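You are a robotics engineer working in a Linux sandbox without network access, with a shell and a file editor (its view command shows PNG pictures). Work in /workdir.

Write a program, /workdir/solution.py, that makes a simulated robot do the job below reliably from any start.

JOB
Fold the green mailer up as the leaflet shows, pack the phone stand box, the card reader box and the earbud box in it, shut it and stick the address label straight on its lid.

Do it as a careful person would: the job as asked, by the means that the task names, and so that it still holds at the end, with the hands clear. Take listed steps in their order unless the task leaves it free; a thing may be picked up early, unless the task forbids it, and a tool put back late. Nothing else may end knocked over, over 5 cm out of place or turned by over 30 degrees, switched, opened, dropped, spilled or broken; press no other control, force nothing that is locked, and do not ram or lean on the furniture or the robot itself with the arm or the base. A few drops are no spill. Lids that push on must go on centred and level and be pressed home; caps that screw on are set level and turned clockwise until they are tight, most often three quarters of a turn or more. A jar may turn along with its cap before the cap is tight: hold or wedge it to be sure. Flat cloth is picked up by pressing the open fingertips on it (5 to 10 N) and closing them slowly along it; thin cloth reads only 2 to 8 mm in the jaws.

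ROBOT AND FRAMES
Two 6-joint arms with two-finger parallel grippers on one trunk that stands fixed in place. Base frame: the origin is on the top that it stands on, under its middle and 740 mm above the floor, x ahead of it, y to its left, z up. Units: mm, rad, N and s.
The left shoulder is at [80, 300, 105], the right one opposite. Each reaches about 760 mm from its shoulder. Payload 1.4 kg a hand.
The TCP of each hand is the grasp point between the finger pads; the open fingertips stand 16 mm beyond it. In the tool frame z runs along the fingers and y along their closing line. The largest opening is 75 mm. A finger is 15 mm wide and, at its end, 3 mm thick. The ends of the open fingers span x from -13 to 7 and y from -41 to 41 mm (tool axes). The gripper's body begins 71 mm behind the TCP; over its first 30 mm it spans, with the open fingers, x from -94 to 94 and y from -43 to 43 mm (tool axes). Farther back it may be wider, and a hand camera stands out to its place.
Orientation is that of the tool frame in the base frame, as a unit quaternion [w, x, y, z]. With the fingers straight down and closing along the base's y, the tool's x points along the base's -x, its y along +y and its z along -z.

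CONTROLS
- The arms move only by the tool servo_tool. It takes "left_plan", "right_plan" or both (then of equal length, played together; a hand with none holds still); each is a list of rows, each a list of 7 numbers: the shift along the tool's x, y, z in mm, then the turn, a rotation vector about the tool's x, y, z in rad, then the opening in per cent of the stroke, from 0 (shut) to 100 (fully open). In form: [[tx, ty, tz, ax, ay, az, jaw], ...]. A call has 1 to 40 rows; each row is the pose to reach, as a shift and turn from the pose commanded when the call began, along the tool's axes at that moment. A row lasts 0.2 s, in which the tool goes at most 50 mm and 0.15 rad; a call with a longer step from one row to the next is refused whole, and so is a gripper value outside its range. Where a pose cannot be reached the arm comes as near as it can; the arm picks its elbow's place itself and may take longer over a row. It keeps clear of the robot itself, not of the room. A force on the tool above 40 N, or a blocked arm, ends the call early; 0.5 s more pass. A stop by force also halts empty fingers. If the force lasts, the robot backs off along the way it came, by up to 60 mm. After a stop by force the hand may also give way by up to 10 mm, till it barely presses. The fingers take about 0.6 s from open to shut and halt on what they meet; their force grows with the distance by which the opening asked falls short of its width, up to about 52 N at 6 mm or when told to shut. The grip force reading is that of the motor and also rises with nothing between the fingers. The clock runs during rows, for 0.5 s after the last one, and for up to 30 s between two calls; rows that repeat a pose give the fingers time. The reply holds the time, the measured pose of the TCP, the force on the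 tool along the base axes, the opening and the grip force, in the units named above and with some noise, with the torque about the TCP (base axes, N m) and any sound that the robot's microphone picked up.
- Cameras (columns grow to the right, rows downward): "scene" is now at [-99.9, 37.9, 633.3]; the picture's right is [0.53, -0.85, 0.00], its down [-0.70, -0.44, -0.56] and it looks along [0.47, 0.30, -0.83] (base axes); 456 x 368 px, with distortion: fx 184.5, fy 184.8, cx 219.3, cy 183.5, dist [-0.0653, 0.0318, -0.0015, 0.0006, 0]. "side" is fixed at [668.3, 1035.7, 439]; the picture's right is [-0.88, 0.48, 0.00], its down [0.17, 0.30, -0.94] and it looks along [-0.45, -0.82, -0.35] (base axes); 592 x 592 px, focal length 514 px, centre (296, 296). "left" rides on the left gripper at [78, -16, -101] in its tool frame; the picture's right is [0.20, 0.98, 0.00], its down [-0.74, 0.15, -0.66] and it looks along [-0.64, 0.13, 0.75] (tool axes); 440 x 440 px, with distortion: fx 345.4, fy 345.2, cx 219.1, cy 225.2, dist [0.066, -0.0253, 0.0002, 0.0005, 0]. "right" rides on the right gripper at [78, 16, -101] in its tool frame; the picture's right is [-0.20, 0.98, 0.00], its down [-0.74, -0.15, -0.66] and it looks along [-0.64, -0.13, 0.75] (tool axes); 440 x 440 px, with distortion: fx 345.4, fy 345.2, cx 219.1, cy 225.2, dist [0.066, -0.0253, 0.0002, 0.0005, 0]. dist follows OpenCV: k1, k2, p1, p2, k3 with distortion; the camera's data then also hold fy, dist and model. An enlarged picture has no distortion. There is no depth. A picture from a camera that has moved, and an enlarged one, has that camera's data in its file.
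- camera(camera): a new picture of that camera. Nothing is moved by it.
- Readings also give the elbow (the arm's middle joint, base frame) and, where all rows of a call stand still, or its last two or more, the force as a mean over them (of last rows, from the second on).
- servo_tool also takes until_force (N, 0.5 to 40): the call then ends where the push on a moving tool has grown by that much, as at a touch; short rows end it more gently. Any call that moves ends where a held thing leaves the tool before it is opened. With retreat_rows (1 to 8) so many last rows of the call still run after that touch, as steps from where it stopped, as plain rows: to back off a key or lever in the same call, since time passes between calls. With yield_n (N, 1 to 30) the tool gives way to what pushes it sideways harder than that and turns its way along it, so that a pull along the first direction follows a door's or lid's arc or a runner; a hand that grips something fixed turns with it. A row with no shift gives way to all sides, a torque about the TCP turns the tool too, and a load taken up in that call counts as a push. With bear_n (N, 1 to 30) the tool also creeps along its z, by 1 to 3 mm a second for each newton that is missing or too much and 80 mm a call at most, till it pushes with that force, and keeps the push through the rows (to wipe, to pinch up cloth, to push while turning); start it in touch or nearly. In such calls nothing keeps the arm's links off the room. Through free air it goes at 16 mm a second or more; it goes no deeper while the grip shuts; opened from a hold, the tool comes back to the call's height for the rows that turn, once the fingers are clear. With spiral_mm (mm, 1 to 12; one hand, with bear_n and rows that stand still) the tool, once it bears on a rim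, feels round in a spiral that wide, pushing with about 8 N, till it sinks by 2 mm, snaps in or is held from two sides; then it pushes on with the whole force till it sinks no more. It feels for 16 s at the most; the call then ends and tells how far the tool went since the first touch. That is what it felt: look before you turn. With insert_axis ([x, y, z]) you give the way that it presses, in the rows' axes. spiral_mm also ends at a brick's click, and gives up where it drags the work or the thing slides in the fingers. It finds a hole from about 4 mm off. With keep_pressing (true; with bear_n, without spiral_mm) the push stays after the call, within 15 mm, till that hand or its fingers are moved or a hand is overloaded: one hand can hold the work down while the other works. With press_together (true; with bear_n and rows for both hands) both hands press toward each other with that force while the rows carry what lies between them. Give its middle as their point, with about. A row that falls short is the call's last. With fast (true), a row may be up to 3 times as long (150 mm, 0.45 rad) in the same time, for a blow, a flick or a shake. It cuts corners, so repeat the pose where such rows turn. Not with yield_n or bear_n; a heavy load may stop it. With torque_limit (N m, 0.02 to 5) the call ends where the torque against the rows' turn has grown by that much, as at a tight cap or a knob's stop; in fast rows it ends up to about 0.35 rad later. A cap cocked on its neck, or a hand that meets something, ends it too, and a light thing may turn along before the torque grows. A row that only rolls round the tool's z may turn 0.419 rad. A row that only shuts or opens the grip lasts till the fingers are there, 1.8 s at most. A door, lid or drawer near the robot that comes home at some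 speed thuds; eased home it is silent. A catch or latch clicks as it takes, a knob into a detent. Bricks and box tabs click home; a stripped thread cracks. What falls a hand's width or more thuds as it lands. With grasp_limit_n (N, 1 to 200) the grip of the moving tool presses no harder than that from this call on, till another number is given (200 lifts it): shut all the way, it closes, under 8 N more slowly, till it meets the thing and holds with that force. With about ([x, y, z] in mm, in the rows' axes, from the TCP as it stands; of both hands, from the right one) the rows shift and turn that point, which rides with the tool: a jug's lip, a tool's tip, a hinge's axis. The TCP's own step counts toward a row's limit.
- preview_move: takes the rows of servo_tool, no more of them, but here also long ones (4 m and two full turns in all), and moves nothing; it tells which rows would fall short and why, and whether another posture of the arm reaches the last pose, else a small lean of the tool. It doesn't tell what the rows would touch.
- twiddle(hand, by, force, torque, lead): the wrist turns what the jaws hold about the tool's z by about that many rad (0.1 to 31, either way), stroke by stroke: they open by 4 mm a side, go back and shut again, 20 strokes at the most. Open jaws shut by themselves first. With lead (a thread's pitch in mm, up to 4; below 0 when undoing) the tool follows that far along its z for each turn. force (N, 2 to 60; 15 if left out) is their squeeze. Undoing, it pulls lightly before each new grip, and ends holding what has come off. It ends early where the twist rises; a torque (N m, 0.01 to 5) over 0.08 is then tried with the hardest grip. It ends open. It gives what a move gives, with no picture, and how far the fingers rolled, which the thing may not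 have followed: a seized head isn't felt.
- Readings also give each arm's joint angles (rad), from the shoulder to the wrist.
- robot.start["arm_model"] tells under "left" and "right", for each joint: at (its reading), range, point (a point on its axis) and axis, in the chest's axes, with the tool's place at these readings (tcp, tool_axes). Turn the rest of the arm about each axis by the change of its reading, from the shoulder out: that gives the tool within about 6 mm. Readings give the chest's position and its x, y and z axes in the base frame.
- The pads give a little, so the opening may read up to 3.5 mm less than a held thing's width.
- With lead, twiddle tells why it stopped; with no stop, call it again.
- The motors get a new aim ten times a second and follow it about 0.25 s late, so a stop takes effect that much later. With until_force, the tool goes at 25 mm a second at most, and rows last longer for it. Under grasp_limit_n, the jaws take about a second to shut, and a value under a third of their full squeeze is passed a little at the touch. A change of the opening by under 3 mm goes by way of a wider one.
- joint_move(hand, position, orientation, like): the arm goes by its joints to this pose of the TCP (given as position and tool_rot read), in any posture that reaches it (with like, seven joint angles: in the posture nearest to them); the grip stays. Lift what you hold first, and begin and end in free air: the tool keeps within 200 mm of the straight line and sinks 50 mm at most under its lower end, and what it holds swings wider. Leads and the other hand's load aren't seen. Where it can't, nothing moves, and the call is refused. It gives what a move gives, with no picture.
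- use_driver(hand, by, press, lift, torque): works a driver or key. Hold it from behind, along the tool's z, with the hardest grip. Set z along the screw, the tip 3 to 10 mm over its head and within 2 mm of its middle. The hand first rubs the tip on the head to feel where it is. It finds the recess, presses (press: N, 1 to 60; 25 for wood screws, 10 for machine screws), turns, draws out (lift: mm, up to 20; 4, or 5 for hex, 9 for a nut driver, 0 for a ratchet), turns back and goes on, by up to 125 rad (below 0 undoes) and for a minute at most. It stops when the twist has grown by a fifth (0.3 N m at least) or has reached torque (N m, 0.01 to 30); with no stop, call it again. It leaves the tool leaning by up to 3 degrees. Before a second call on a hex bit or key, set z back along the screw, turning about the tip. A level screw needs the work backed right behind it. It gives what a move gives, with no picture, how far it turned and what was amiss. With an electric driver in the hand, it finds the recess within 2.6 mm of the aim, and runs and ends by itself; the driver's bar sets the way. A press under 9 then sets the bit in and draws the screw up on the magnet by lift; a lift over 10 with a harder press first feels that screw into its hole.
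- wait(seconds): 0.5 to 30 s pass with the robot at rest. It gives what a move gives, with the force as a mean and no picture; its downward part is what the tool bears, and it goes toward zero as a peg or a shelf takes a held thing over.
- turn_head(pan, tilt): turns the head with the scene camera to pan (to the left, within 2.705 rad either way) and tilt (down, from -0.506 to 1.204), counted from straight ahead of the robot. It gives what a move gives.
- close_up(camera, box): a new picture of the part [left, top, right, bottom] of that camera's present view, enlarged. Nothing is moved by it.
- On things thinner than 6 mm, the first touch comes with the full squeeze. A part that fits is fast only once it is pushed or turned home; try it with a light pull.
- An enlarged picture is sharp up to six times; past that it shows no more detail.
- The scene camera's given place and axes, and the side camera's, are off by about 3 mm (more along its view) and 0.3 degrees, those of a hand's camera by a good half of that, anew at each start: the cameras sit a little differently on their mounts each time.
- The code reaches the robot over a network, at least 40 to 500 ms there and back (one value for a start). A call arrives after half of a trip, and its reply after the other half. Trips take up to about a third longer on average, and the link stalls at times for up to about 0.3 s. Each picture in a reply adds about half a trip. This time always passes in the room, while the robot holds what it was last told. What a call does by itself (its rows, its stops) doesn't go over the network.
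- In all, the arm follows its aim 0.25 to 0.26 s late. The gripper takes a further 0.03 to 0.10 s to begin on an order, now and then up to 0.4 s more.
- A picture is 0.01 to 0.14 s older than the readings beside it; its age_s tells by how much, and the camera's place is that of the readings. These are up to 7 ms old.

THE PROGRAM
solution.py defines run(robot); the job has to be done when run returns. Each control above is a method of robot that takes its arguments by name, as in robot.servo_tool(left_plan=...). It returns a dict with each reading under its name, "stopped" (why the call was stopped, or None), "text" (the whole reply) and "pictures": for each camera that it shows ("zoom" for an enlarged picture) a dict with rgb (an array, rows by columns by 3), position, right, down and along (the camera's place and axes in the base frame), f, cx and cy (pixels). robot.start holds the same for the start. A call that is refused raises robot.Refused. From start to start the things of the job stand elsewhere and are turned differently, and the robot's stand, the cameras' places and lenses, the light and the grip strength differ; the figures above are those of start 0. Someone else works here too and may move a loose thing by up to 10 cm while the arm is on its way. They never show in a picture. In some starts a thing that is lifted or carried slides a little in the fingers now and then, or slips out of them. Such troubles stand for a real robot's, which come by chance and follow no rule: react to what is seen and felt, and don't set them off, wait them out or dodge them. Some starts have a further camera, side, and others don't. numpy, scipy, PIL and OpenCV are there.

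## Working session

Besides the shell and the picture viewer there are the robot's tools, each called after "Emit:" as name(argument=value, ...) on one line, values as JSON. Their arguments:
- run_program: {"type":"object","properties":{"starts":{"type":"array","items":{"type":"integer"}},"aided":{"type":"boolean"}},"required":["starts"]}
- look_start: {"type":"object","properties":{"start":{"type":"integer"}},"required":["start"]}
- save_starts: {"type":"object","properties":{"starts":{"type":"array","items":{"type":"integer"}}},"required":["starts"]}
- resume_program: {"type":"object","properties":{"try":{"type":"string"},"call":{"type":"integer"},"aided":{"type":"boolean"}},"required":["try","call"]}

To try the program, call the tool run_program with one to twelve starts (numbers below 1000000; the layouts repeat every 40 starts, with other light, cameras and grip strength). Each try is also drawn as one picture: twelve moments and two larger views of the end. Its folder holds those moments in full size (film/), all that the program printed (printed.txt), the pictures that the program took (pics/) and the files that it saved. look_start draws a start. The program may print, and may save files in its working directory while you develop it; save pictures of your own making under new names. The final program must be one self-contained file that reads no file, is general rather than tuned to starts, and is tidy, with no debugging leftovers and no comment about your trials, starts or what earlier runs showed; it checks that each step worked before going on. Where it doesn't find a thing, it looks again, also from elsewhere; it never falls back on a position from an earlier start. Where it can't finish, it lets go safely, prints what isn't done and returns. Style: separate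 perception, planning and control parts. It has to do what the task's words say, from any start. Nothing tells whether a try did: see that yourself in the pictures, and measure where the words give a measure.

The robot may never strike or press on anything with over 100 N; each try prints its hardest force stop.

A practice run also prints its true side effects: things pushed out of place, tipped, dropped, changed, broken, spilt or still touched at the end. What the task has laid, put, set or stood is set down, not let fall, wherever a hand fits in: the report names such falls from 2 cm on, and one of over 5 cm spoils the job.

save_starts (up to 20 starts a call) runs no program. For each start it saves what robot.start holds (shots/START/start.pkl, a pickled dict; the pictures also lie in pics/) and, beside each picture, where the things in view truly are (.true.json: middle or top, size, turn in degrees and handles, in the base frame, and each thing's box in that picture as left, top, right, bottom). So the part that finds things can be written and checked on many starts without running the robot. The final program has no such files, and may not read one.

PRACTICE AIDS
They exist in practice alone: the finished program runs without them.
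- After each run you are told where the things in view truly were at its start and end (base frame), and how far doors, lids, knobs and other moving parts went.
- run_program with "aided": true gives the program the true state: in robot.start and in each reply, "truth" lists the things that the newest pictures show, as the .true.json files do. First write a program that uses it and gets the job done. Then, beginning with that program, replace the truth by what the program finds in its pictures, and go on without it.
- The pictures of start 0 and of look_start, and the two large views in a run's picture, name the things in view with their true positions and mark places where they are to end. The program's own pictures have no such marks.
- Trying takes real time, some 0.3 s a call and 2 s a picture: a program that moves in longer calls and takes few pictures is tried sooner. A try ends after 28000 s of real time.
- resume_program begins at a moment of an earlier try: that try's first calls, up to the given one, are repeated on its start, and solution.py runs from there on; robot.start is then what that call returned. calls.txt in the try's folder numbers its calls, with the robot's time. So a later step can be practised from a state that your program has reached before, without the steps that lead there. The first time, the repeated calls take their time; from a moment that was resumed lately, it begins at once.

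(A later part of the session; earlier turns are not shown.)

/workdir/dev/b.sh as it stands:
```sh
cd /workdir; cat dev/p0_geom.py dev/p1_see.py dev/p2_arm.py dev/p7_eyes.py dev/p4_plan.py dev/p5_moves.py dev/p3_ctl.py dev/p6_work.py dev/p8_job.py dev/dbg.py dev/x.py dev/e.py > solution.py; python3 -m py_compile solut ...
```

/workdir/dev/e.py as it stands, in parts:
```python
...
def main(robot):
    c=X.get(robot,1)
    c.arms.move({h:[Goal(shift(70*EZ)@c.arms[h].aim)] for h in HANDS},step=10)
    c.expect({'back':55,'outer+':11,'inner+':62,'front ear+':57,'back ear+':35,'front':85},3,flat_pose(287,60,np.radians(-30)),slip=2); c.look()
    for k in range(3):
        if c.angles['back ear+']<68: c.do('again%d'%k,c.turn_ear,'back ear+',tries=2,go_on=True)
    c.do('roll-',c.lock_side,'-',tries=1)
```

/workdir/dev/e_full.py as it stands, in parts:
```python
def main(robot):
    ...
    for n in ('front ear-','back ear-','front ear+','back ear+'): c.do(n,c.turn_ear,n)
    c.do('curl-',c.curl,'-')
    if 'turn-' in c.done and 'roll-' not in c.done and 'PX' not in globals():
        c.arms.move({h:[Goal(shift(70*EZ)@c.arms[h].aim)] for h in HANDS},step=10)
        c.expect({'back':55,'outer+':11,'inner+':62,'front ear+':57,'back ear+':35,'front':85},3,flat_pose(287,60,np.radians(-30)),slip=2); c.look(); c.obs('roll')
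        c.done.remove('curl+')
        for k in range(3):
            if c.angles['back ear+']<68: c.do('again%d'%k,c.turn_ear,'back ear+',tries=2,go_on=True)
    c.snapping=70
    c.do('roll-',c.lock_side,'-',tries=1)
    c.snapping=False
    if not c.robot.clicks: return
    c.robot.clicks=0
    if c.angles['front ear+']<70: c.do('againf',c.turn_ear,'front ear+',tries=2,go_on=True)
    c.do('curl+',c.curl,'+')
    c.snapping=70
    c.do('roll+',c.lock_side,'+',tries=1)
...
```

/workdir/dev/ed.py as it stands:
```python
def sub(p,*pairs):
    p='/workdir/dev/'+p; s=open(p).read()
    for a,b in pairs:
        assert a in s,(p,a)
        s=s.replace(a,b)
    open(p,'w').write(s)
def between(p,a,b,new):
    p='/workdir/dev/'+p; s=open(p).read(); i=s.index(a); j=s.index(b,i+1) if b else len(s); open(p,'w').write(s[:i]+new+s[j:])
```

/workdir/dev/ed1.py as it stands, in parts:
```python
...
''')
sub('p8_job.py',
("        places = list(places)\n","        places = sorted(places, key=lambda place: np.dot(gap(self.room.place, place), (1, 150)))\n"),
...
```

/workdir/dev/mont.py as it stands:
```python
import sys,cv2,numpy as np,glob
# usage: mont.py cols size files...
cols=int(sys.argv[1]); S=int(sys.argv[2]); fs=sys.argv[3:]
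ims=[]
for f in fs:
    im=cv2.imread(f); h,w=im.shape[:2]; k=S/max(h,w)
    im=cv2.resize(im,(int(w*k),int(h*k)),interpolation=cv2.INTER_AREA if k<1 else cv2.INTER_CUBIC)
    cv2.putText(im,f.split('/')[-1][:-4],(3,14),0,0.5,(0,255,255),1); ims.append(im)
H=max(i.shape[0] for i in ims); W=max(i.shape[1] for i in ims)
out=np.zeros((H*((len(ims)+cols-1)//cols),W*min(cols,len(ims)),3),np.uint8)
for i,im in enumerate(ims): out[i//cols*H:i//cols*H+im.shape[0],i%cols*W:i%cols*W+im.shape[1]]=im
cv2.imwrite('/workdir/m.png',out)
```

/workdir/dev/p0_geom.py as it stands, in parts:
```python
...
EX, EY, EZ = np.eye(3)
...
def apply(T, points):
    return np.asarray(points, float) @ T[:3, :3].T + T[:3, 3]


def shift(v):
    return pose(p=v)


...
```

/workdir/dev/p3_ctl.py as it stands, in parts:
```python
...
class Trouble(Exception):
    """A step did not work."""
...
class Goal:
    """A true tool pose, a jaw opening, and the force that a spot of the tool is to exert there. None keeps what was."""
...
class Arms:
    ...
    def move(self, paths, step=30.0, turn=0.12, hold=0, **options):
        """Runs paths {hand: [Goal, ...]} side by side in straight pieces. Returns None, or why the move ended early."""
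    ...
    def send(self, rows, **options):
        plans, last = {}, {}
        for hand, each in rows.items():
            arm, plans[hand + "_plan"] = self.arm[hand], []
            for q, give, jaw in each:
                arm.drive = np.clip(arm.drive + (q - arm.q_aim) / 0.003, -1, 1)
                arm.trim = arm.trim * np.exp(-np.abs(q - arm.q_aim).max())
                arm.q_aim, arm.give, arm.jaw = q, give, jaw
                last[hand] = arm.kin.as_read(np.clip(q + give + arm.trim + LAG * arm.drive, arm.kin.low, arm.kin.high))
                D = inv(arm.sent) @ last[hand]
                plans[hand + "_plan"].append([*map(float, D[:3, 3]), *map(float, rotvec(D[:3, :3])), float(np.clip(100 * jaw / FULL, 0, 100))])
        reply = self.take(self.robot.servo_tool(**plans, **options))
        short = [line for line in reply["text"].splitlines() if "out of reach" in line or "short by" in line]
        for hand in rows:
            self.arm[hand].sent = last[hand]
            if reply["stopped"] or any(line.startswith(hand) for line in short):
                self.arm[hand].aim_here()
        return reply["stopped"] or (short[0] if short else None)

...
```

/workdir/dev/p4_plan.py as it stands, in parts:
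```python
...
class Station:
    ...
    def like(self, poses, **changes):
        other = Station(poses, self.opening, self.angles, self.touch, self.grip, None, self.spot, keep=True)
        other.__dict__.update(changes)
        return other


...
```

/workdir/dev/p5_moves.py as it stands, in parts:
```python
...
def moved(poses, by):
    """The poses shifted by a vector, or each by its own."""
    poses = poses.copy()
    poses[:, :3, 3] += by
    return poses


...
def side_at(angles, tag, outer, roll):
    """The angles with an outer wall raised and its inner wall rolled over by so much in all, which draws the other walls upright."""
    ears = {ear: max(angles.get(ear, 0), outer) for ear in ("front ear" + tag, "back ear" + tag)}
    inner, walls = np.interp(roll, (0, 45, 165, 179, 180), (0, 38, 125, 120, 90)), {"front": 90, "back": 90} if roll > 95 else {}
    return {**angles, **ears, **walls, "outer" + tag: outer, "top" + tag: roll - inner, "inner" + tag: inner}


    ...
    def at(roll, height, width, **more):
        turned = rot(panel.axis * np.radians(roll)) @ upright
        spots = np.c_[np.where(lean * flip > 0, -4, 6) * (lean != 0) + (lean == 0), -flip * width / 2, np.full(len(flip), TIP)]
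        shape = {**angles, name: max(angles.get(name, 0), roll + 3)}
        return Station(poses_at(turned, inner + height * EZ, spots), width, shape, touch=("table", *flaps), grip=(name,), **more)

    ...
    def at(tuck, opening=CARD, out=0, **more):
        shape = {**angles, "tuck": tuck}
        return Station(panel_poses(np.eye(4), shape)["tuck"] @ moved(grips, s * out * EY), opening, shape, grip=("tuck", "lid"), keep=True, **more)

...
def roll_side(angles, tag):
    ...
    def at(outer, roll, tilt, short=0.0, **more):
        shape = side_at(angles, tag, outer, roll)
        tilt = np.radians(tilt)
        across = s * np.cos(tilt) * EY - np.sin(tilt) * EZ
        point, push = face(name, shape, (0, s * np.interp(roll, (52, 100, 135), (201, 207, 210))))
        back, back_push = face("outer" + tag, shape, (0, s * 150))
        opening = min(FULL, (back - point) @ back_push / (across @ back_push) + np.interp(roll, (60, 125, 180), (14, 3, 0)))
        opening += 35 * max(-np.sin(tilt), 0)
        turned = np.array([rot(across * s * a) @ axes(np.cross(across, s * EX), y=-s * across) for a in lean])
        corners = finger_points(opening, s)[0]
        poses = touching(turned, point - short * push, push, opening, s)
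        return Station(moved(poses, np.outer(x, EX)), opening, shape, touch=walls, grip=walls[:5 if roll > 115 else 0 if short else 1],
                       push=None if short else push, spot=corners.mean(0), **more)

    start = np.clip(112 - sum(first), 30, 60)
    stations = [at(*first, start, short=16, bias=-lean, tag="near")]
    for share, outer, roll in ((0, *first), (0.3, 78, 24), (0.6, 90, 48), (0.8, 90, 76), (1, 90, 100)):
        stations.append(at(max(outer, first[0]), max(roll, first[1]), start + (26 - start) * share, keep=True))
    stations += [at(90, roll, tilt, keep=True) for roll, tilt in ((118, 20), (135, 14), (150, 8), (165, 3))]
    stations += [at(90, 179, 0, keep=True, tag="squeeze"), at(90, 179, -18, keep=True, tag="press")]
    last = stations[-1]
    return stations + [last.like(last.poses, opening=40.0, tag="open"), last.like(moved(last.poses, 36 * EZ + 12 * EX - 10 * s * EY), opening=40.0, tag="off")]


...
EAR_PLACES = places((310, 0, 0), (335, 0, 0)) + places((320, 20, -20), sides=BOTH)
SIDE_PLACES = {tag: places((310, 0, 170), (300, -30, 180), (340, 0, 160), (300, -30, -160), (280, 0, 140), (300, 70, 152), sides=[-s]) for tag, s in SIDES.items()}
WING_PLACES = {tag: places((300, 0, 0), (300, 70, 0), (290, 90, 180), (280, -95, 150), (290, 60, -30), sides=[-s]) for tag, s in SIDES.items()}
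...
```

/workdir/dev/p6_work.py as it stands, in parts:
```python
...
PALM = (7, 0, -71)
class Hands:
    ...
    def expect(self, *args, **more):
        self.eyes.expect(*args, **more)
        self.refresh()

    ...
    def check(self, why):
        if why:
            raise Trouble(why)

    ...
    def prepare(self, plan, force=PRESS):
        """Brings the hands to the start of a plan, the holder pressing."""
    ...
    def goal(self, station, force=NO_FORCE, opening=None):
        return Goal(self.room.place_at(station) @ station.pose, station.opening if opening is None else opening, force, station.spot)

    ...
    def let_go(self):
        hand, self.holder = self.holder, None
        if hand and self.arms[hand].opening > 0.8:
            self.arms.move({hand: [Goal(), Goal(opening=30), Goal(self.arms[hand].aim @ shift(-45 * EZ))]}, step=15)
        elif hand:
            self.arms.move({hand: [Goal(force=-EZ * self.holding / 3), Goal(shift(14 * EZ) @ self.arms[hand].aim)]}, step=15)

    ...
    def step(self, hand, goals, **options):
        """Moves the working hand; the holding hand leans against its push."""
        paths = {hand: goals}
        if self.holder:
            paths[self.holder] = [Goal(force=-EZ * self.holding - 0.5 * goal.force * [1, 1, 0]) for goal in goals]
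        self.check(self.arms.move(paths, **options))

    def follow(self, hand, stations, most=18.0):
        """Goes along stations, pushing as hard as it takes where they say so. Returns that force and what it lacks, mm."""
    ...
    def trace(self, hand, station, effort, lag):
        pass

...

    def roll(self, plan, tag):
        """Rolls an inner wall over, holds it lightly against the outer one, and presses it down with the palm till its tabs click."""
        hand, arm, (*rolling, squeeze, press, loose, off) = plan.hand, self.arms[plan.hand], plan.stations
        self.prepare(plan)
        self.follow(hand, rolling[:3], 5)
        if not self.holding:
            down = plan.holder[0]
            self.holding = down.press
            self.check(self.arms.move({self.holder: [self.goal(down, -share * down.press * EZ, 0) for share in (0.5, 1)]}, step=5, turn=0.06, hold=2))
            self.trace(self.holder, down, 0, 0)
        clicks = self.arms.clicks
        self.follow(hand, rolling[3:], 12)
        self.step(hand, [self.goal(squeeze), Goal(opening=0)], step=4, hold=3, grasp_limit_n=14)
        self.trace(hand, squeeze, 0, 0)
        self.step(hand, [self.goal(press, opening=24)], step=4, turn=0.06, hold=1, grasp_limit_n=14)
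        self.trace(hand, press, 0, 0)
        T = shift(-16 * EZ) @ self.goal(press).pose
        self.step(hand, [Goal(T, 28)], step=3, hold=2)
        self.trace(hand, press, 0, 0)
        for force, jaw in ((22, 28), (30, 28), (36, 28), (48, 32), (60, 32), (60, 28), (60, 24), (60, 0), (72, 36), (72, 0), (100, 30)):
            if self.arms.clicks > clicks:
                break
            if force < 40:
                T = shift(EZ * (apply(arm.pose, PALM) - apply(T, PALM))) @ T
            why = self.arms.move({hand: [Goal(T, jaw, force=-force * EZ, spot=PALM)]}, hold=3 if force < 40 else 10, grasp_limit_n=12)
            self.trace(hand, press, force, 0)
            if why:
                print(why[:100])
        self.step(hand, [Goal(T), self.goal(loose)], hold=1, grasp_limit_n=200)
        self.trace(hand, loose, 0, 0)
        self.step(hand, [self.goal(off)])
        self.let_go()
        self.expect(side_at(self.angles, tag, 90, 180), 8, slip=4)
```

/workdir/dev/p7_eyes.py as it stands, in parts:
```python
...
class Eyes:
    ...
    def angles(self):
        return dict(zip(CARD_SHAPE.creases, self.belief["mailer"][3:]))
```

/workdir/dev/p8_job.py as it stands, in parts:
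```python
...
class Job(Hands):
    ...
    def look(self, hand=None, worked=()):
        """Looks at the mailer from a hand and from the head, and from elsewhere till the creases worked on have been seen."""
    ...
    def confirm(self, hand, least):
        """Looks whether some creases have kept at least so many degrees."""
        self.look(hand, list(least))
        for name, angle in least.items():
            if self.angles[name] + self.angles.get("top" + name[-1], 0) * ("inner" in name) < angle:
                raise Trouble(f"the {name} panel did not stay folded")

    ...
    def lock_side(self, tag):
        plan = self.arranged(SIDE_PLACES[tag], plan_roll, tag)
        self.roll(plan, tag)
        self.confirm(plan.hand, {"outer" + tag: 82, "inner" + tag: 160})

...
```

```bash
cd /workdir; grep 'STATE\|peek\|cam at\|SOUND\|refused\|Error' runs/076_start25/log.txt | cut -c1-230 | sed 's/front ear/fe/; s/back ear/be/; s/STATE //; s/call [0-9]* //; s/lid=[-0-9.]* //' | head -60; python3 dev/mont.py 2 600 runs/076_start25/s2*.png
```

```text
squeezed fe-=90.0 be-=90.1 outer-=90.4 top-=31.5 inner-=131.8 w16.4 g10 [-4.  4.  4.] Y80.67 z8.99
press fe-=90.0 be-=89.9 outer-=90.3 top-=54.5 inner-=120.9 w12.7 g1 [ 1.  0. 16.] Y92.39 z4.67
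free fe-=89.7 be-=89.7 outer-=90.1 top-=59.1 inner-=116.8 w12.7 g1 [ 2. -1. 15.] Y92.68 z4.21
peek 5
cam at [ 89. 128.  95.]
f40 j0 l4  front=85.7 back=83.2 fe-=89.8 be-=89.8 outer-=90.2 top-=70.2 inner-=109.8 w9.5 g6 [ 3. -1. 17.] Y96.84 z2.85
f40 j0 l7  front=85.7 back=83.2 fe-=89.6 be-=89.6 outer-=90.0 top-=70.6 inner-=109.4 w9.5 g7 [ 2. -1. 17.] Y96.83 z2.83
f40 j0 l10  front=85.7 back=83.2 fe-=89.6 be-=89.6 outer-=90.0 top-=71.0 inner-=109.1 w9.5 g7 [ 1. -1. 16.] Y96.93 z2.78
f40 j0 l14  front=85.7 back=83.3 fe-=89.6 be-=89.6 outer-=90.0 top-=71.1 inner-=109.0 w9.3 g10 [ 1. -1. 17.] Y96.92 z2.77
f40 j0 l20  front=85.7 back=83.3 fe-=89.7 be-=89.7 outer-=90.1 top-=71.1 inner-=109.0 w8.9 g21 [ 3. -1. 16.] Y96.92 z2.76
f40 j0 l30  front=85.7 back=83.3 fe-=89.7 be-=89.7 outer-=90.1 top-=71.1 inner-=109.0 w8.8 g28 [ 2.  0. 13.] Y96.92 z2.76
f40 j0 l50  front=85.7 back=83.3 fe-=89.8 be-=89.8 outer-=90.2 top-=71.0 inner-=109.1 w8.3 g57 [ 3. -1. 16.] Y96.92 z2.76
f40 j0 l20  front=85.7 back=83.3 fe-=89.7 be-=89.7 outer-=90.1 top-=71.2 inner-=108.9 w9.1 g25 [ 3.  1. 17.] Y96.92 z2.75
f40 j0 l10  front=85.7 back=83.3 fe-=89.6 be-=89.6 outer-=90.0 top-=71.4 inner-=108.7 w9.0 g12 [ 3. -1. 16.] Y96.91 z2.74
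f40 j0 l4  front=85.7 back=83.3 fe-=89.6 be-=89.6 outer-=90.0 top-=71.7 inner-=108.4 w9.4 g6 [-1. -0. 15.] Y96.90 z2.71
  SOUND heard: click, click
f40 j22 l30  front=85.4 back=83.7 fe-=89.5 be-=89.6 outer-=89.6 top-=80.4 inner-=98.9 w22.3 g0 [ 2. -2. 16.] Y95.73 z1.76
f30 j22 l30  front=85.4 back=83.7 fe-=89.5 be-=89.7 outer-=89.6 top-=80.4 inner-=98.9 w22.3 g0 [-1. -2. 15.] Y95.73 z1.76
f24 j22 l30  front=85.4 back=83.7 fe-=89.5 be-=89.7 outer-=89.6 top-=80.4 inner-=98.9 w22.3 g0 [ 1. -3. 12.] Y95.73 z1.76
f18 j22 l30  front=85.4 back=83.7 fe-=89.5 be-=89.7 outer-=89.6 top-=80.4 inner-=98.9 w22.3 g0 [-3. -1.  8.] Y95.73 z1.76
f12 j22 l30  front=85.4 back=83.7 fe-=89.5 be-=89.7 outer-=89.6 top-=80.4 inner-=98.9 w22.2 g0 [ 3. -1.  5.] Y95.73 z1.76
f6 j22 l30  front=85.4 back=83.7 fe-=89.5 be-=89.7 outer-=89.6 top-=80.4 inner-=98.9 w22.2 g0 [-3.  0.  0.] Y95.73 z1.76
f0 j22 l30  front=85.4 back=83.7 fe-=89.5 be-=89.7 outer-=89.6 top-=80.4 inner-=98.9 w22.3 g0 [-0. -0. -2.] Y95.73 z1.76
f-10 j22 l30  front=85.4 back=83.7 fe-=89.5 be-=89.7 outer-=89.6 top-=80.4 inner-=98.9 w22.3 g0 [ 0. -0. -3.] Y95.73 z1.76
```

```bash
cd /workdir
grep -h -o "[a-z]* hand out of reach.*" runs/*/log.txt runs/*/printed.txt | cut -c1-190 | sort | uniq | head -8; sed -n '420,586p' dev/p5_moves.py
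```

```text
left hand out of reach, approached as far as the arm can: row 1 (row 1: the arm would meet the robot's body; short by 6.0 mm and 0.035 rad)
left hand out of reach, approached as far as the arm can: row 2 (row 2: the arm would meet 
left hand out of reach, approached as far as the arm can: row 2 (row 2: the arm would meet the robot's body; short by 11.0 mm and 0.052 rad)
left hand out of reach, approached as far as the arm can: row 2 (row 2: the arm would meet the robot's body; short by 6.0 mm and 0.035 rad)
left hand out of reach, approached as far as the arm can: row 2 (row 2: the arm would meet the robot's body; short by 9.0 mm and 0.0 rad)
left hand out of reach, approached as far as the arm can: row 34 (row 34: joint 4 at its en
left hand out of reach, approached as far as the arm can: row 34 (row 34: joint 4 at its end (1 is at the shoulder); short by 5.0 mm and 0.017 rad)
left hand out of reach, approached as far as the arm can: row 6 (row 6: the arm would meet 


def work_side(stations):
    """On which side of the mailer's middle line a move ends."""
    return 1 if apply(stations[-1].pose, (0, 0, TIP))[1] > 0 else -1


def plan_pinch(room, angles, name):
    for most in (55, 46, 38, 30):
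        plan = plan_move(room, lambda side: [pinch(name, angles, along, most) for along in FLAPS[name][1]])
        if plan:
            return plan
    return None


def plan_fold_back(room, angles):
    """The lid sweeps over the floor, so the other hand holds the flat side wall next to the push."""
    def holds(stations, side):
        return hold_down(room, [(x, -side * y) for y in (120, 140, 160) for x in (10, 30, -15)], stations)
    return plan_move(room, lambda side: [fold_back(angles, -side * along, reach) for along in (78, 45) for reach in (115, 146)], holds)


def plan_bend_front(room, angles):
    for most in (153, 149, 145):
        plan = plan_move(room, lambda side: [bend_front(angles, room.place, most)])
        if plan:
            return plan
    return None


def plan_crease_back(room, angles):
    def holds(stations, side):
        s = -work_side(stations)
        return hold_down(room, [(x, y * s) for x in (-82, -90) for y in (50, 80)], [each for each in stations if each.tag in ("grip", "up")], "back")

    if min(room.card_clearance(room.place, {**angles, "back": a}) for a in (4, 10, 20, 35, 55)) < 2:
        return None
    for most in (104, 96, 88):
        plan = plan_move(room, lambda side: [crease_back(angles, room.place, most)], holds)
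        if plan:
            return plan
    return None


def plan_ear(room, angles, name):
    s = SIDES[name[-1]]
    return plan_move(room, lambda side: [fold_ear(angles, name)],
                     lambda stations, side: hold_down(room, [(0, 0), (0, -30 * s), (20, -30 * s), (0, -60 * s), (20, -60 * s)], stations))


def plan_side(room, angles, tag, variants):
    """The other hand holds the floor, or the far side wall while that lies flat."""
    s = SIDES[tag]
    far = angles.get("outer" + opposite(tag), 0)
    places = [(x, -y * s) for y in (20, 45, 70) for x in (0, 25)] + [(x, -125 * s) for x in (0, 25) if far < 10]
    return plan_move(room, variants, lambda stations, side: hold_down(room, places, stations))


def plan_curl(room, angles, tag):
    return plan_side(room, angles, tag, lambda side: [curl_side(angles, tag)])


def plan_roll(room, angles, tag):
    """A back wall that leans out keeps its ear too high for the roll, so the other hand stands it up."""
    def variants(side):
        return [roll_side({**angles, "back": 90}, tag)]

    if angles["back"] < 85 and angles["inner" + opposite(tag)] + angles["top" + opposite(tag)] < 150:
        return plan_move(room, variants, lambda stations, side: hold_ear(angles, "back ear" + opposite(tag), stations))
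    return plan_side(room, angles, tag, variants)


def plan_wing(room, angles, name, goal=160.0):
    s = SIDES[name[-1]]
    return plan_move(room, lambda side: [fold_wing(angles, name, goal)],
                     lambda stations, side: hold_down(room, [(x, -y * s) for y in (20, 50) for x in (20, 0, 35)], stations))


def plan_bend_tuck(room, angles):
    """The other hand holds the mailer down by the pile in it."""
    return plan_move(room, lambda side: [bend_tuck(angles, s, 106) for s in (1, -1)],
                     lambda stations, side: hold_down(room, [PILE[:2, 3]], stations, "pile"))


def plan_tuck_in(room, angles):
    return plan_move(room, lambda side: [tuck_in(angles, finger) for finger in (1, -1)])


SHUT = {"back": 90, "lid": 90, "tuck": 90, "wing+": 92, "wing-": 92}
LABEL_SPOT = (-1.0, 17.0)  # where the leaflet has the label's middle


def label_source(room):
    """Where the label lies, in the mailer's frame."""
    return inv(room.place) @ room.things["label"].pose @ shift(2 * EZ)


def plan_label(room, angles):
    """Plans to take the label to the shut lid. The other hand holds it down while the first comes free."""
    angles = {**angles, **SHUT}
    targets = [flat_pose(*LABEL_SPOT, yaw, face("lid", angles, (-190, 0))[0][2]) for yaw in (-np.pi / 2, np.pi / 2)]

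    def holds(stations, side):
        off = np.sign(apply(stations[-4].pose, (0, 0, TIP))[:2] - LABEL_SPOT)
        return hold_down(room, [LABEL_SPOT - off * xy for xy in ((0, 0), (0, 33), (30, 0), (30, 33))], stations[-4:], "lid")
    return plan_move(room, lambda side: [carry_label(angles, label_source(room), targets)], holds)


def plan_finish(room, angles):
    """Plans to shut the lid, if it can then be labelled where it is."""
    return plan_label(room, angles) and plan_tuck_in(room, angles)


def apart(a, b):
    """How far the mailer's parts go between two places, roughly."""
    return np.hypot(*(a - b)[:2, 3]) + 150 * abs(wrap(yaw_of(a) - yaw_of(b)))


def mailer_path(room, angles, goal):
    """Places, close together, by which the mailer gets to a goal with its front wall in reach all the way; or None."""
    least, held = min(room.card_clearance(room.place, angles) - 0.5, 2), slide_by_wall(angles, [goal])[3]

    def passable(place):
        held.place = place
        return room.card_clearance(place, angles) >= least and any(np.isfinite(room.rate(hand, held, slice(None))[0]).any() for hand in HANDS)

    def leg(a, b):
        path = [blend(a, b, t) for t in np.linspace(0, 1, 2 + int(apart(a, b) / 35))[1:]]
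        return path if all(map(passable, path)) else None

    def options(a):
        ends = [goal] + [shift((x, y, 0)) @ a @ flat_pose(0, 0, yaw) for x, y, yaw in itertools.product((-45, 0, 45), (-45, 0, 45), (-0.35, 0, 0.35))]
        return [(10 + apart(a, b), b, lambda b=b: leg(a, b)) for b in ends]

    legs = best_first(room.place, options, lambda place: apart(place, goal) - 0.01, 500) if passable(goal) else None
    return legs and [place for each in legs for place in each]


def plan_slide(room, angles, path):
    """Plans to move the mailer as far along a path as one grip allows."""
    for count in sorted({int(np.ceil(share * len(path))) for share in (1, 0.8, 0.62, 0.45, 0.3, 0.15)}, reverse=True):
        plan = plan_move(room, lambda side: [slide_by_wall(angles, path[:count])])
        if plan:
            return plan
    return None


def plan_transfer(room, angles, name, targets, rise=40 * EZ):
    """Plans to put a box down at one of some poses in the base frame."""
    box, back = room.things[name], inv(room.place)

    def variants(side):
        stations = transfer(angles, box.size, back @ box.pose, [back @ T for T in targets], rise)
        stations[3].swing = np.inf
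        return [stations]
    return plan_move(room.without(name), variants)


def can_grip(room, angles, name):
    box = room.things[name]
    return bool(plan_move(room.without(name), lambda side: [transfer(angles, box.size, inv(room.place) @ box.pose, [np.eye(4)], EZ)[:3]]))


def plan_pack(room, angles, name):
    return plan_transfer(room, angles, name, [room.place @ PILE @ flat_pose(0, 0, yaw, room.filled) for yaw in (0, np.pi)], 12 * EX + (78 - room.filled) * EZ)
```

```bash
cd /workdir; cp dev/e.py dev/e_exp.py; cp dev/e_full.py dev/e.py; cat > dev/e1.py <<'E'
from ed import *
between('p6_work.py','    def roll(self, plan, tag):',None,'''    def roll(self, plan, tag):
        """Rolls an inner wall over, presses it down with the palm, and works its foot to and fro till the tabs click."""
        hand, arm, (*rolling, squeeze, loose, off) = plan.hand, self.arms[plan.hand], plan.stations
        self.prepare(plan)
        self.follow(hand, rolling[:3], 5)
        if not self.holding:
            down = plan.holder[0]
            self.holding = down.press
            self.check(self.arms.move({self.holder: [self.goal(down, -share * down.press * EZ, 0) for share in (0.5, 1)]}, step=5, turn=0.06, hold=2))
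            self.trace(self.holder, down, 0, 0)
        clicks = self.arms.clicks
        self.follow(hand, rolling[3:], 12)
        self.step(hand, [self.goal(squeeze), Goal(opening=0)], step=4, hold=3, grasp_limit_n=14)
        self.trace(hand, squeeze, 0, 0)
        T = shift(-16 * EZ) @ self.goal(squeeze).pose
        self.step(hand, [Goal(T, 13)], step=3, hold=2)
        for force in (22, 30, 36):
            T = shift(EZ * (apply(arm.pose, PALM) - apply(T, PALM))) @ T
            self.arms.move({hand: [Goal(T, 13, -force * EZ, PALM)]}, hold=4)
            self.trace(hand, squeeze, force, 0)
        for (force, grip), opening in itertools.product(((40, 4), (46, 7), (52, 7), (38, 7), (58, 10), (46, 12), (64, 12), (52, 4)), (0, 15)):
            if self.arms.clicks > clicks:
                break
            self.arms.move({hand: [Goal(T, opening, -force * EZ, PALM)]}, hold=10 if opening == 0 else 5, grasp_limit_n=grip)
            self.trace(hand, squeeze, force, grip)
        self.step(hand, [Goal(T, loose.opening), self.goal(loose)], hold=1, grasp_limit_n=200)
        self.step(hand, [self.goal(off)])
        self.let_go()
        locked = self.arms.clicks > clicks
        shape = side_at(self.angles, tag, *((90, 180) if locked else (75, 100)))
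        self.expect({name: angle for name, angle in shape.items() if name[-1] == tag and "wing" not in name}, 2 if locked else 12, slip=6)
        self.expect({name: max(self.angles[name], 84 if locked else 70) for name in ("front", "back")}, 4 if locked else 10)
        return locked
''')
sub('p5_moves.py',('''    stations += [at(90, 179, 0, keep=True, tag="squeeze"), at(90, 179, -18, keep=True, tag="press")]
    last = stations[-1]
    return stations + [last.like(last.poses, opening=40.0, tag="open"), last.like(moved(last.poses, 36 * EZ + 12 * EX - 10 * s * EY), opening=40.0, tag="off")]''',
'''    last = at(90, 179, 0, keep=True, tag="squeeze")
    return stations + [last, last.like(last.poses, opening=32.0, tag="open"), last.like(moved(last.poses, 46 * EZ + 15 * EX), opening=32.0, tag="off")]'''),
('''        opening += 35 * max(-np.sin(tilt), 0)
''',''),
('(0, 38, 125, 120, 90))','(0, 38, 125, 120, 99))'))
sub('p8_job.py',('''        self.roll(plan, tag)
        self.confirm(plan.hand, {"outer" + tag: 82, "inner" + tag: 160})''','''        locked = self.roll(plan, tag)
        self.look(plan.hand)
        if not locked:
            raise Trouble("the tabs did not click")'''))
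sub('p3_ctl.py',('arm.kin.low, arm.kin.high))','arm.kin.low + 0.025, arm.kin.high - 0.025))'))
E
cd dev; python3 e1.py; cat t75.py | head -30; grep -n "slack" p4_plan.py | cut -c1-200
```

```text
from lib2 import *
from multiprocessing import Pool
A={n:0 for n in CARD_SHAPE.creases}; A.update({'front':86,'back':73,'front ear+':87,'back ear+':87,'front ear-':87,'back ear-':88,'outer-':54,'top-':3,'inner-':23,'inner+':23})
A.update(eval(sys.argv[1]) if len(sys.argv)>1 else {})
def f(y):
    o='%4d '%y
    for x in (260,300,340):
        for yy in (-90,-30,30,90):
            r=Room(KINS,flat_pose(x,yy,np.radians(y)),{})
            if r.card_clearance(r.place,A)<3: o+=' x    '; continue
            p=plan_roll(r,A,'-'); o+=' %s%4.1f'%(p.hand[0],p.cost) if p else ' -    '
        o+=' |'
    return o
for o in Pool(2).imap(f,range(-180,180,20)):
    if 'l' in o or 'r' in o: print(o,flush=True)
294:        q, slack = kin.solve(T)[0], kin.slack(T)
296:        ok = np.flatnonzero((slack > 0.04) & (np.abs(q[:, 4] - np.pi / 2) < 1.35) & np.isfinite(station.bias[which]))
306:            cost[ok] += 2 * np.exp(-slack[ok] / 0.08) + station.bias[which][ok]
```

```bash
cd /workdir; sh dev/b.sh; cd dev; time python3 t75.py; echo second; python3 t75.py "{'back':84,'outer+':90,'top+':80,'inner+':99,'front ear+':90,'back ear+':90}"
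```

```text
-180  l 2.2 l 1.9 l 1.7 -     | l 1.5 l 1.4 l 1.4 l 1.5 | l 1.4 l 1.4 l 1.4 l 1.4 |
-160  l 1.6 l 1.5 -     -     | l 1.4 l 1.4 l 1.4 l 1.6 | l 1.4 l 1.4 l 1.4 l 1.4 |
-140  -     -     -     -     | -     -     -     -     | -     -     l 1.5 l 1.6 |
 140  l 1.8 l 1.9 -     -     | l 1.4 l 1.5 l 1.8 l 1.9 | l 1.4 l 1.4 l 1.4 l 1.6 |
 160  -     l 1.4 l 1.4 l 1.4 | l 1.8 l 1.4 l 1.4 l 1.4 | l 1.4 l 1.4 l 1.3 l 1.3 |
second
-180  -     -     -     -     | -     l 1.9 l 2.1 l 1.8 | -     -     l 1.6 l 1.5 |
 -80  -     -     -     -     | -     r 2.0 r 2.0 r 2.3 | -     r 2.2 r 2.1 -     |
 -60  -     -     r 2.5 r 1.6 | -     r 1.9 -     r 1.5 | -     -     -     r 1.5 |
 -40  -     -     r 0.9 r 0.9 | -     -     -     r 1.1 | -     -     -     r 1.3 |
 100  l 1.3 l 1.0 l 1.2 l 1.1 | -     -     -     -     | -     -     -     -     |
 120  l 1.3 l 1.1 l 0.8 l 0.8 | l 1.2 l 1.0 l 0.8 l 0.8 | l 0.8 l 0.8 l 0.8 l 0.8 |
 140  l 1.7 l 1.4 l 1.0 l 0.8 | l 1.1 l 0.9 l 0.8 l 0.8 | l 1.4 l 0.8 l 0.8 l 0.8 |
 160  -     l 2.2 l 1.4 l 0.9 | l 1.8 -     l 1.8 l 1.3 | l 1.5 l 1.6 l 1.7 l 1.6 |
real	0m7.998s
user	0m14.166s
sys	0m0.137s
```

```bash
cd /workdir/dev; python3 t75.py "{'outer+':52,'top+':3,'inner+':25}"; echo curl; sed "s/plan_roll(r,A,'-')/plan_curl(r,A,'-')/" t75.py > t79.py;  python3 t79.py "{'back':84,'outer+':90,'top+':80,'inner+':99,'front ear+':90,'back ear+':90,'outer-':2}"
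```

```text
-180  l 2.2 l 2.0 l 2.2 -     | l 1.8 l 1.8 l 1.8 l 1.9 | l 1.8 l 1.8 l 1.8 l 1.8 |
-160  l 2.0 l 1.8 -     -     | l 1.8 l 1.8 l 1.9 l 2.0 | l 1.8 l 1.8 l 1.8 l 1.8 |
-140  -     -     -     -     | -     -     -     -     | -     -     l 1.9 l 2.0 |
 140  l 1.8 l 1.9 -     -     | l 1.8 l 1.8 l 1.8 l 2.0 | l 1.8 l 1.8 l 1.8 l 1.8 |
 160  -     l 1.8 l 1.8 l 1.9 | l 1.8 l 1.8 l 1.8 l 1.8 | l 1.8 l 1.8 l 1.8 l 1.8 |
curl
-180  l 0.7 l 0.7 l 0.7 l 0.6 | l 0.7 l 0.7 l 0.6 l 0.7 | l 0.6 l 0.6 l 0.6 l 0.6 |
-160  l 1.0 l 1.1 l 1.3 l 1.2 | l 0.9 l 0.9 l 0.9 l 0.8 | l 0.8 l 0.8 l 0.8 l 0.8 |
-140  l 1.4 -     -     -     | l 1.0 l 1.5 -     -     | l 0.9 l 1.1 l 1.4 l 1.4 |
-120  x     x     r 2.9 x     | l 1.3 l 1.3 r 2.5 -     | l 1.0 l 1.0 l 1.6 -     |
-100  x     x     x     r 2.6 | l 1.9 -     l 1.7 r 2.3 | l 1.2 l 1.4 l 1.3 -     |
 -80  -     x     x     x     | l 2.1 l 1.5 -     r 2.2 | -     l 1.3 l 1.3 l 1.3 |
 -60  x     l 2.3 x     x     | -     l 1.8 l 1.4 r 1.4 | -     r 1.8 l 1.0 r 1.1 |
 -40  -     -     -     r 1.0 | -     -     r 1.0 r 0.9 | r 1.1 r 1.0 r 0.8 r 0.9 |
 -20  r 1.0 r 0.9 r 0.7 r 0.6 | r 0.6 r 0.6 r 0.6 r 0.5 | r 0.5 r 0.5 r 0.5 r 0.5 |
   0  r 0.5 r 0.5 r 0.5 r 0.5 | r 0.5 r 0.5 r 0.5 r 0.4 | r 0.5 r 0.4 r 0.4 r 0.4 |
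  20  r 0.5 r 0.5 r 0.4 r 0.4 | r 0.5 r 0.5 r 0.4 r 0.4 | r 0.5 r 0.5 r 0.4 r 0.4 |
  40  r 0.6 r 0.5 r 0.5 r 0.5 | r 0.6 r 0.6 r 0.5 r 0.5 | r 0.7 r 0.6 r 0.5 r 0.5 |
  60  r 1.1 r 1.0 r 0.7 r 0.6 | r 1.1 r 0.9 r 0.8 r 0.8 | r 1.6 r 1.0 r 0.9 r 0.9 |
  80  -     r 1.9 r 1.9 r 1.9 | -     -     -     -     | -     -     -     -     |
 100  l 1.1 l 1.0 l 1.0 -     | -     -     -     -     | -     -     -     -     |
 120  l 0.6 l 0.6 l 0.7 l 0.8 | l 0.7 l 0.7 l 0.7 l 0.9 | l 0.9 l 0.9 l 0.9 l 1.0 |
 140  l 0.5 l 0.5 l 0.5 l 0.6 | l 0.5 l 0.5 l 0.5 l 0.6 | l 0.5 l 0.5 l 0.6 l 0.6 |
 160  l 0.5 l 0.4 l 0.5 l 0.5 | l 0.6 l 0.4 l 0.5 l 0.5 | l 0.6 l 0.5 l 0.5 l 0.5 |
```

```bash
cd /workdir; sed -i 's/(280, 0, 140), (300, 70, 152), sides/(335, 20, 140), (300, 70, 152), sides/' dev/p5_moves.py; sed -i 's/c.snapping=70/c.snapping=False/' dev/e.py; sh dev/b.sh
```

```text
(no output)
```

Emit:
resume_program(try="058_start25", call=501, aided=true)

```text
start 25: the program ran to its end; ended at 1396 s after 271 calls; force stops 0; side effects: none; picture: runs/077_start25/film.png
truly, at the start (base frame, mm): green mailer middle [312.0, 292.0, 2.0], turned 55.0 degrees; phone stand box middle [265.0, -29.0, 9.0], turned -42.0 degrees; green mailer inside top [309.0, 295.0, 3.0], turned 55.0 degrees; card reader box middle [85.0, 73.0, 9.0], turned 162.0 degrees; earbud box middle [311.0, -148.0, 10.0], turned -135.0 degrees; address label middle [118.0, 618.0, 75.0], turned 120.0 degrees; green mailer front wall middle [389.0, 239.0, 2.0], turned to 0.0 degrees (shut 90.0, open 0.0); green mailer right front ear middle [461.0, 344.0, 2.0], turned to -0.0 degrees (shut 90.0, open 0.0); green mailer right outer wall middle [390.0, 404.0, 2.0], turned to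 0.0 degrees (shut 90.0, open 0.0); green mailer right wall top middle [411.0, 433.0, 2.0], turned to 0.0 degrees (shut 90.0, open 0.0); green mailer right inner wall middle [431.0, 462.0, 2.0], turned to 0.0 degrees (shut 90.0, open 0.0); green mailer back wall middle [235.0, 346.0, 2.0], turned to -0.0 degrees (shut 90.0, open 0.0); green mailer right back ear middle [309.0, 450.0, 2.0], turned to 0.0 degrees (shut 90.0, open 0.0); green mailer left front ear middle [316.0, 135.0, 2.0], turned to -0.0 degrees (shut 90.0, open 0.0); green mailer left outer wall middle [235.0, 181.0, 2.0], turned to 0.0 degrees (shut 90.0, open 0.0); green mailer left wall top middle [214.0, 151.0, 2.0], turned to 0.0 degrees (shut 90.0, open 0.0)
truly, at the end (base frame, mm): green mailer middle [316.0, -23.0, 2.0], turned -71.0 degrees; phone stand box middle [273.0, 644.0, 9.0], turned 44.0 degrees; green mailer inside top [320.0, -22.0, 3.0], turned -71.0 degrees; card reader box middle [277.0, -325.0, 9.0], turned 179.0 degrees; earbud box middle [369.0, 717.0, 10.0], turned -45.0 degrees; address label middle [118.0, 618.0, 75.0], turned 120.0 degrees; green mailer left wall top middle [283.0, 71.0, 67.0], turned to 80.7 degrees (shut 90.0, open 0.0); green mailer left inner wall middle [285.0, 68.0, 36.0], turned to 98.6 degrees (shut 90.0, open 0.0); green mailer left outer wall middle [282.0, 75.0, 34.0], turned to 89.6 degrees (shut 90.0, open 0.0); green mailer right inner wall middle [374.0, -195.0, 47.0], turned to 62.9 degrees (shut 90.0, open 0.0); green mailer left front ear middle [249.0, 59.0, 35.0], turned to 89.5 degrees (shut 90.0, open 0.0); green mailer right lid wing middle [416.0, -112.0, 127.0], turned to -1.2 degrees (shut 90.0, open 0.0); green mailer left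 back ear middle [316.0, 83.0, 33.0], turned to 89.5 degrees (shut 90.0, open 0.0); green mailer front wall middle [255.0, -44.0, 34.0], turned to 85.4 degrees (shut 90.0, open 0.0); green mailer lid middle [378.0, -2.0, 126.0], turned to -1.0 degrees (shut 90.0, open 0.0); green mailer back wall middle [375.0, -3.0, 34.0], turned to 88.7 degrees (shut 90.0, open 0.0)
truly, parts that move: green mailer front wall turns from 90 (shut) to 0 (open) degrees: 0 at the start, 0 to 89.8 on the way, 85.4 at the end; green mailer right front ear turns from 90 (shut) to 0 (open) degrees: -0 at the start, -0 to 75.7 on the way, 56.5 at the end; green mailer right outer wall turns from 90 (shut) to 0 (open) degrees: 0 at the start, 0 to 11.9 on the way, 11.3 at the end; green mailer right wall top turns from 90 (shut) to 0 (open) degrees: 0 at the start, 0 to 4.1 on the way, 2.6 at the end; green mailer right inner wall turns from 90 (shut) to 0 (open) degrees: 0 at the start, 0 to 75.9 on the way, 62.9 at the end; green mailer back wall turns from 90 (shut) to 0 (open) degrees: -0 at the start, -0 to 91 on the way, 88.7 at the end; green mailer right back ear turns from 90 (shut) to 0 (open) degrees: 0 at the start, 0 to 137.8 on the way, 71.1 at the end; green mailer left front ear turns from 90 (shut) to 0 (open) degrees: -0 at the start, -0 to 90.4 on the way, 89.5 at the end
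Trouble('the outer+ panel did not stay folded')
```

```bash
cd /workdir; grep 'DONE\|FAIL\|: \|SOUND\|squeeze\|TRUE\|FIX' runs/077_start25/log.txt | cut -c1-230 | sed 's/M\[.*t[0-9] //'
```

```text
  TRUE front=85 back=55 fe+=57 be+=35 outer+=12 top+=2 inner+=62 fe-=87 inner-=22
DONE again0 call 523 t=1026 [287.  62.] -30 front=86 back=59 fe+=58 be+=77 outer+=11 inner+=63 fe-=85 be-=87 outer-=51 top-=4 inner-=22
  squeeze [-27 -91  40] e [-3  3  5] f0 l0.0 w17.0 g9 [ 3 -4  4] fe-=90 be-=90 outer-=90 top-=32 inner-=132
  squeeze [-29 -95  25] e [ -5  -1 -10] f22 l0.0 w12.6 g4 [-1  7 10] fe-=90 outer-=90 top-=54 inner-=121
  squeeze [-28 -94  24] e [ -4   0 -11] f30 l0.0 w13.4 g0 [-1  0 19] fe-=90 outer-=90 top-=56 inner-=118
  squeeze [-28 -95  21] e [ -4  -2 -14] f36 l0.0 w13.4 g1 [ 0  1 23] fe-=90 outer-=90 top-=58 inner-=116
  squeeze [-29 -98  21] e [ -5  -4 -14] f40 l4.0 w8.4 g34 [ 0 -1 23] fe-=90 outer-=90 top-=60 inner-=119
  squeeze [-29 -96  20] e [ -5  -2 -15] f40 l4.0 w14.6 g0 [ 0 -1 23] fe-=90 outer-=90 top-=72 inner-=103
  squeeze [-29 -96  19] e [ -5  -2 -16] f46 l7.0 w13.3 g5 [ 0 -1 24] fe-=90 outer-=90 top-=71 inner-=104
  squeeze [-27 -97  18] e [ -3  -4 -17] f46 l7.0 w15.7 g0 [-2  0 23] fe-=90 outer-=90 top-=71 inner-=104
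  squeeze [-27 -97  16] e [ -3  -3 -18] f52 l7.0 w13.0 g4 [-1  1 26] fe-=90 be-=91 outer-=90 top-=69 inner-=106
  squeeze [-26 -98  16] e [ -2  -4 -18] f52 l7.0 w14.6 g1 [-2  0 26] fe-=90 outer-=90 top-=70 inner-=105
  squeeze [-27 -96  20] e [ -3  -2 -14] f38 l7.0 w8.7 g37 [-1 -2 22] fe-=90 outer-=90 top-=78 inner-=102
  SOUND heard: click, click
  squeeze [-27 -95  19] e [ -3  -2 -15] f38 l7.0 w14.5 g0 [-3  2 21] fe-=90 outer-=90 top-=82 inner-=99
  TRUE fe+=56 be+=82 outer+=11 inner+=62 fe-=90 be-=90 outer-=90 top-=82 inner-=98
DONE roll- call 579 t=1133 [314. -22.] -161 front=85 back=90 tuck=2 fe+=57 be+=84 outer+=10 inner+=63 fe-=90 be-=90 outer-=89 top-=81 inner-=99
FIX {'front ear+': '1>51'}
turn_ear: the front ear+ panel did not stay folded
DONE againf call 632 t=1229 [315. -22.] -161 front=84 back=88 tuck=2 fe+=58 be+=77 outer+=9 inner+=62 fe-=90 be-=90 outer-=89 top-=81 inner-=99
curl: the outer+ panel did not stay folded
curl: the outer+ panel did not stay folded
curl: the outer+ panel did not stay folded
curl: the outer+ panel did not stay folded
    self.confirm(plan.hand, {"outer" + tag: 32})
<run_path>.Trouble: the outer+ panel did not stay folded
```

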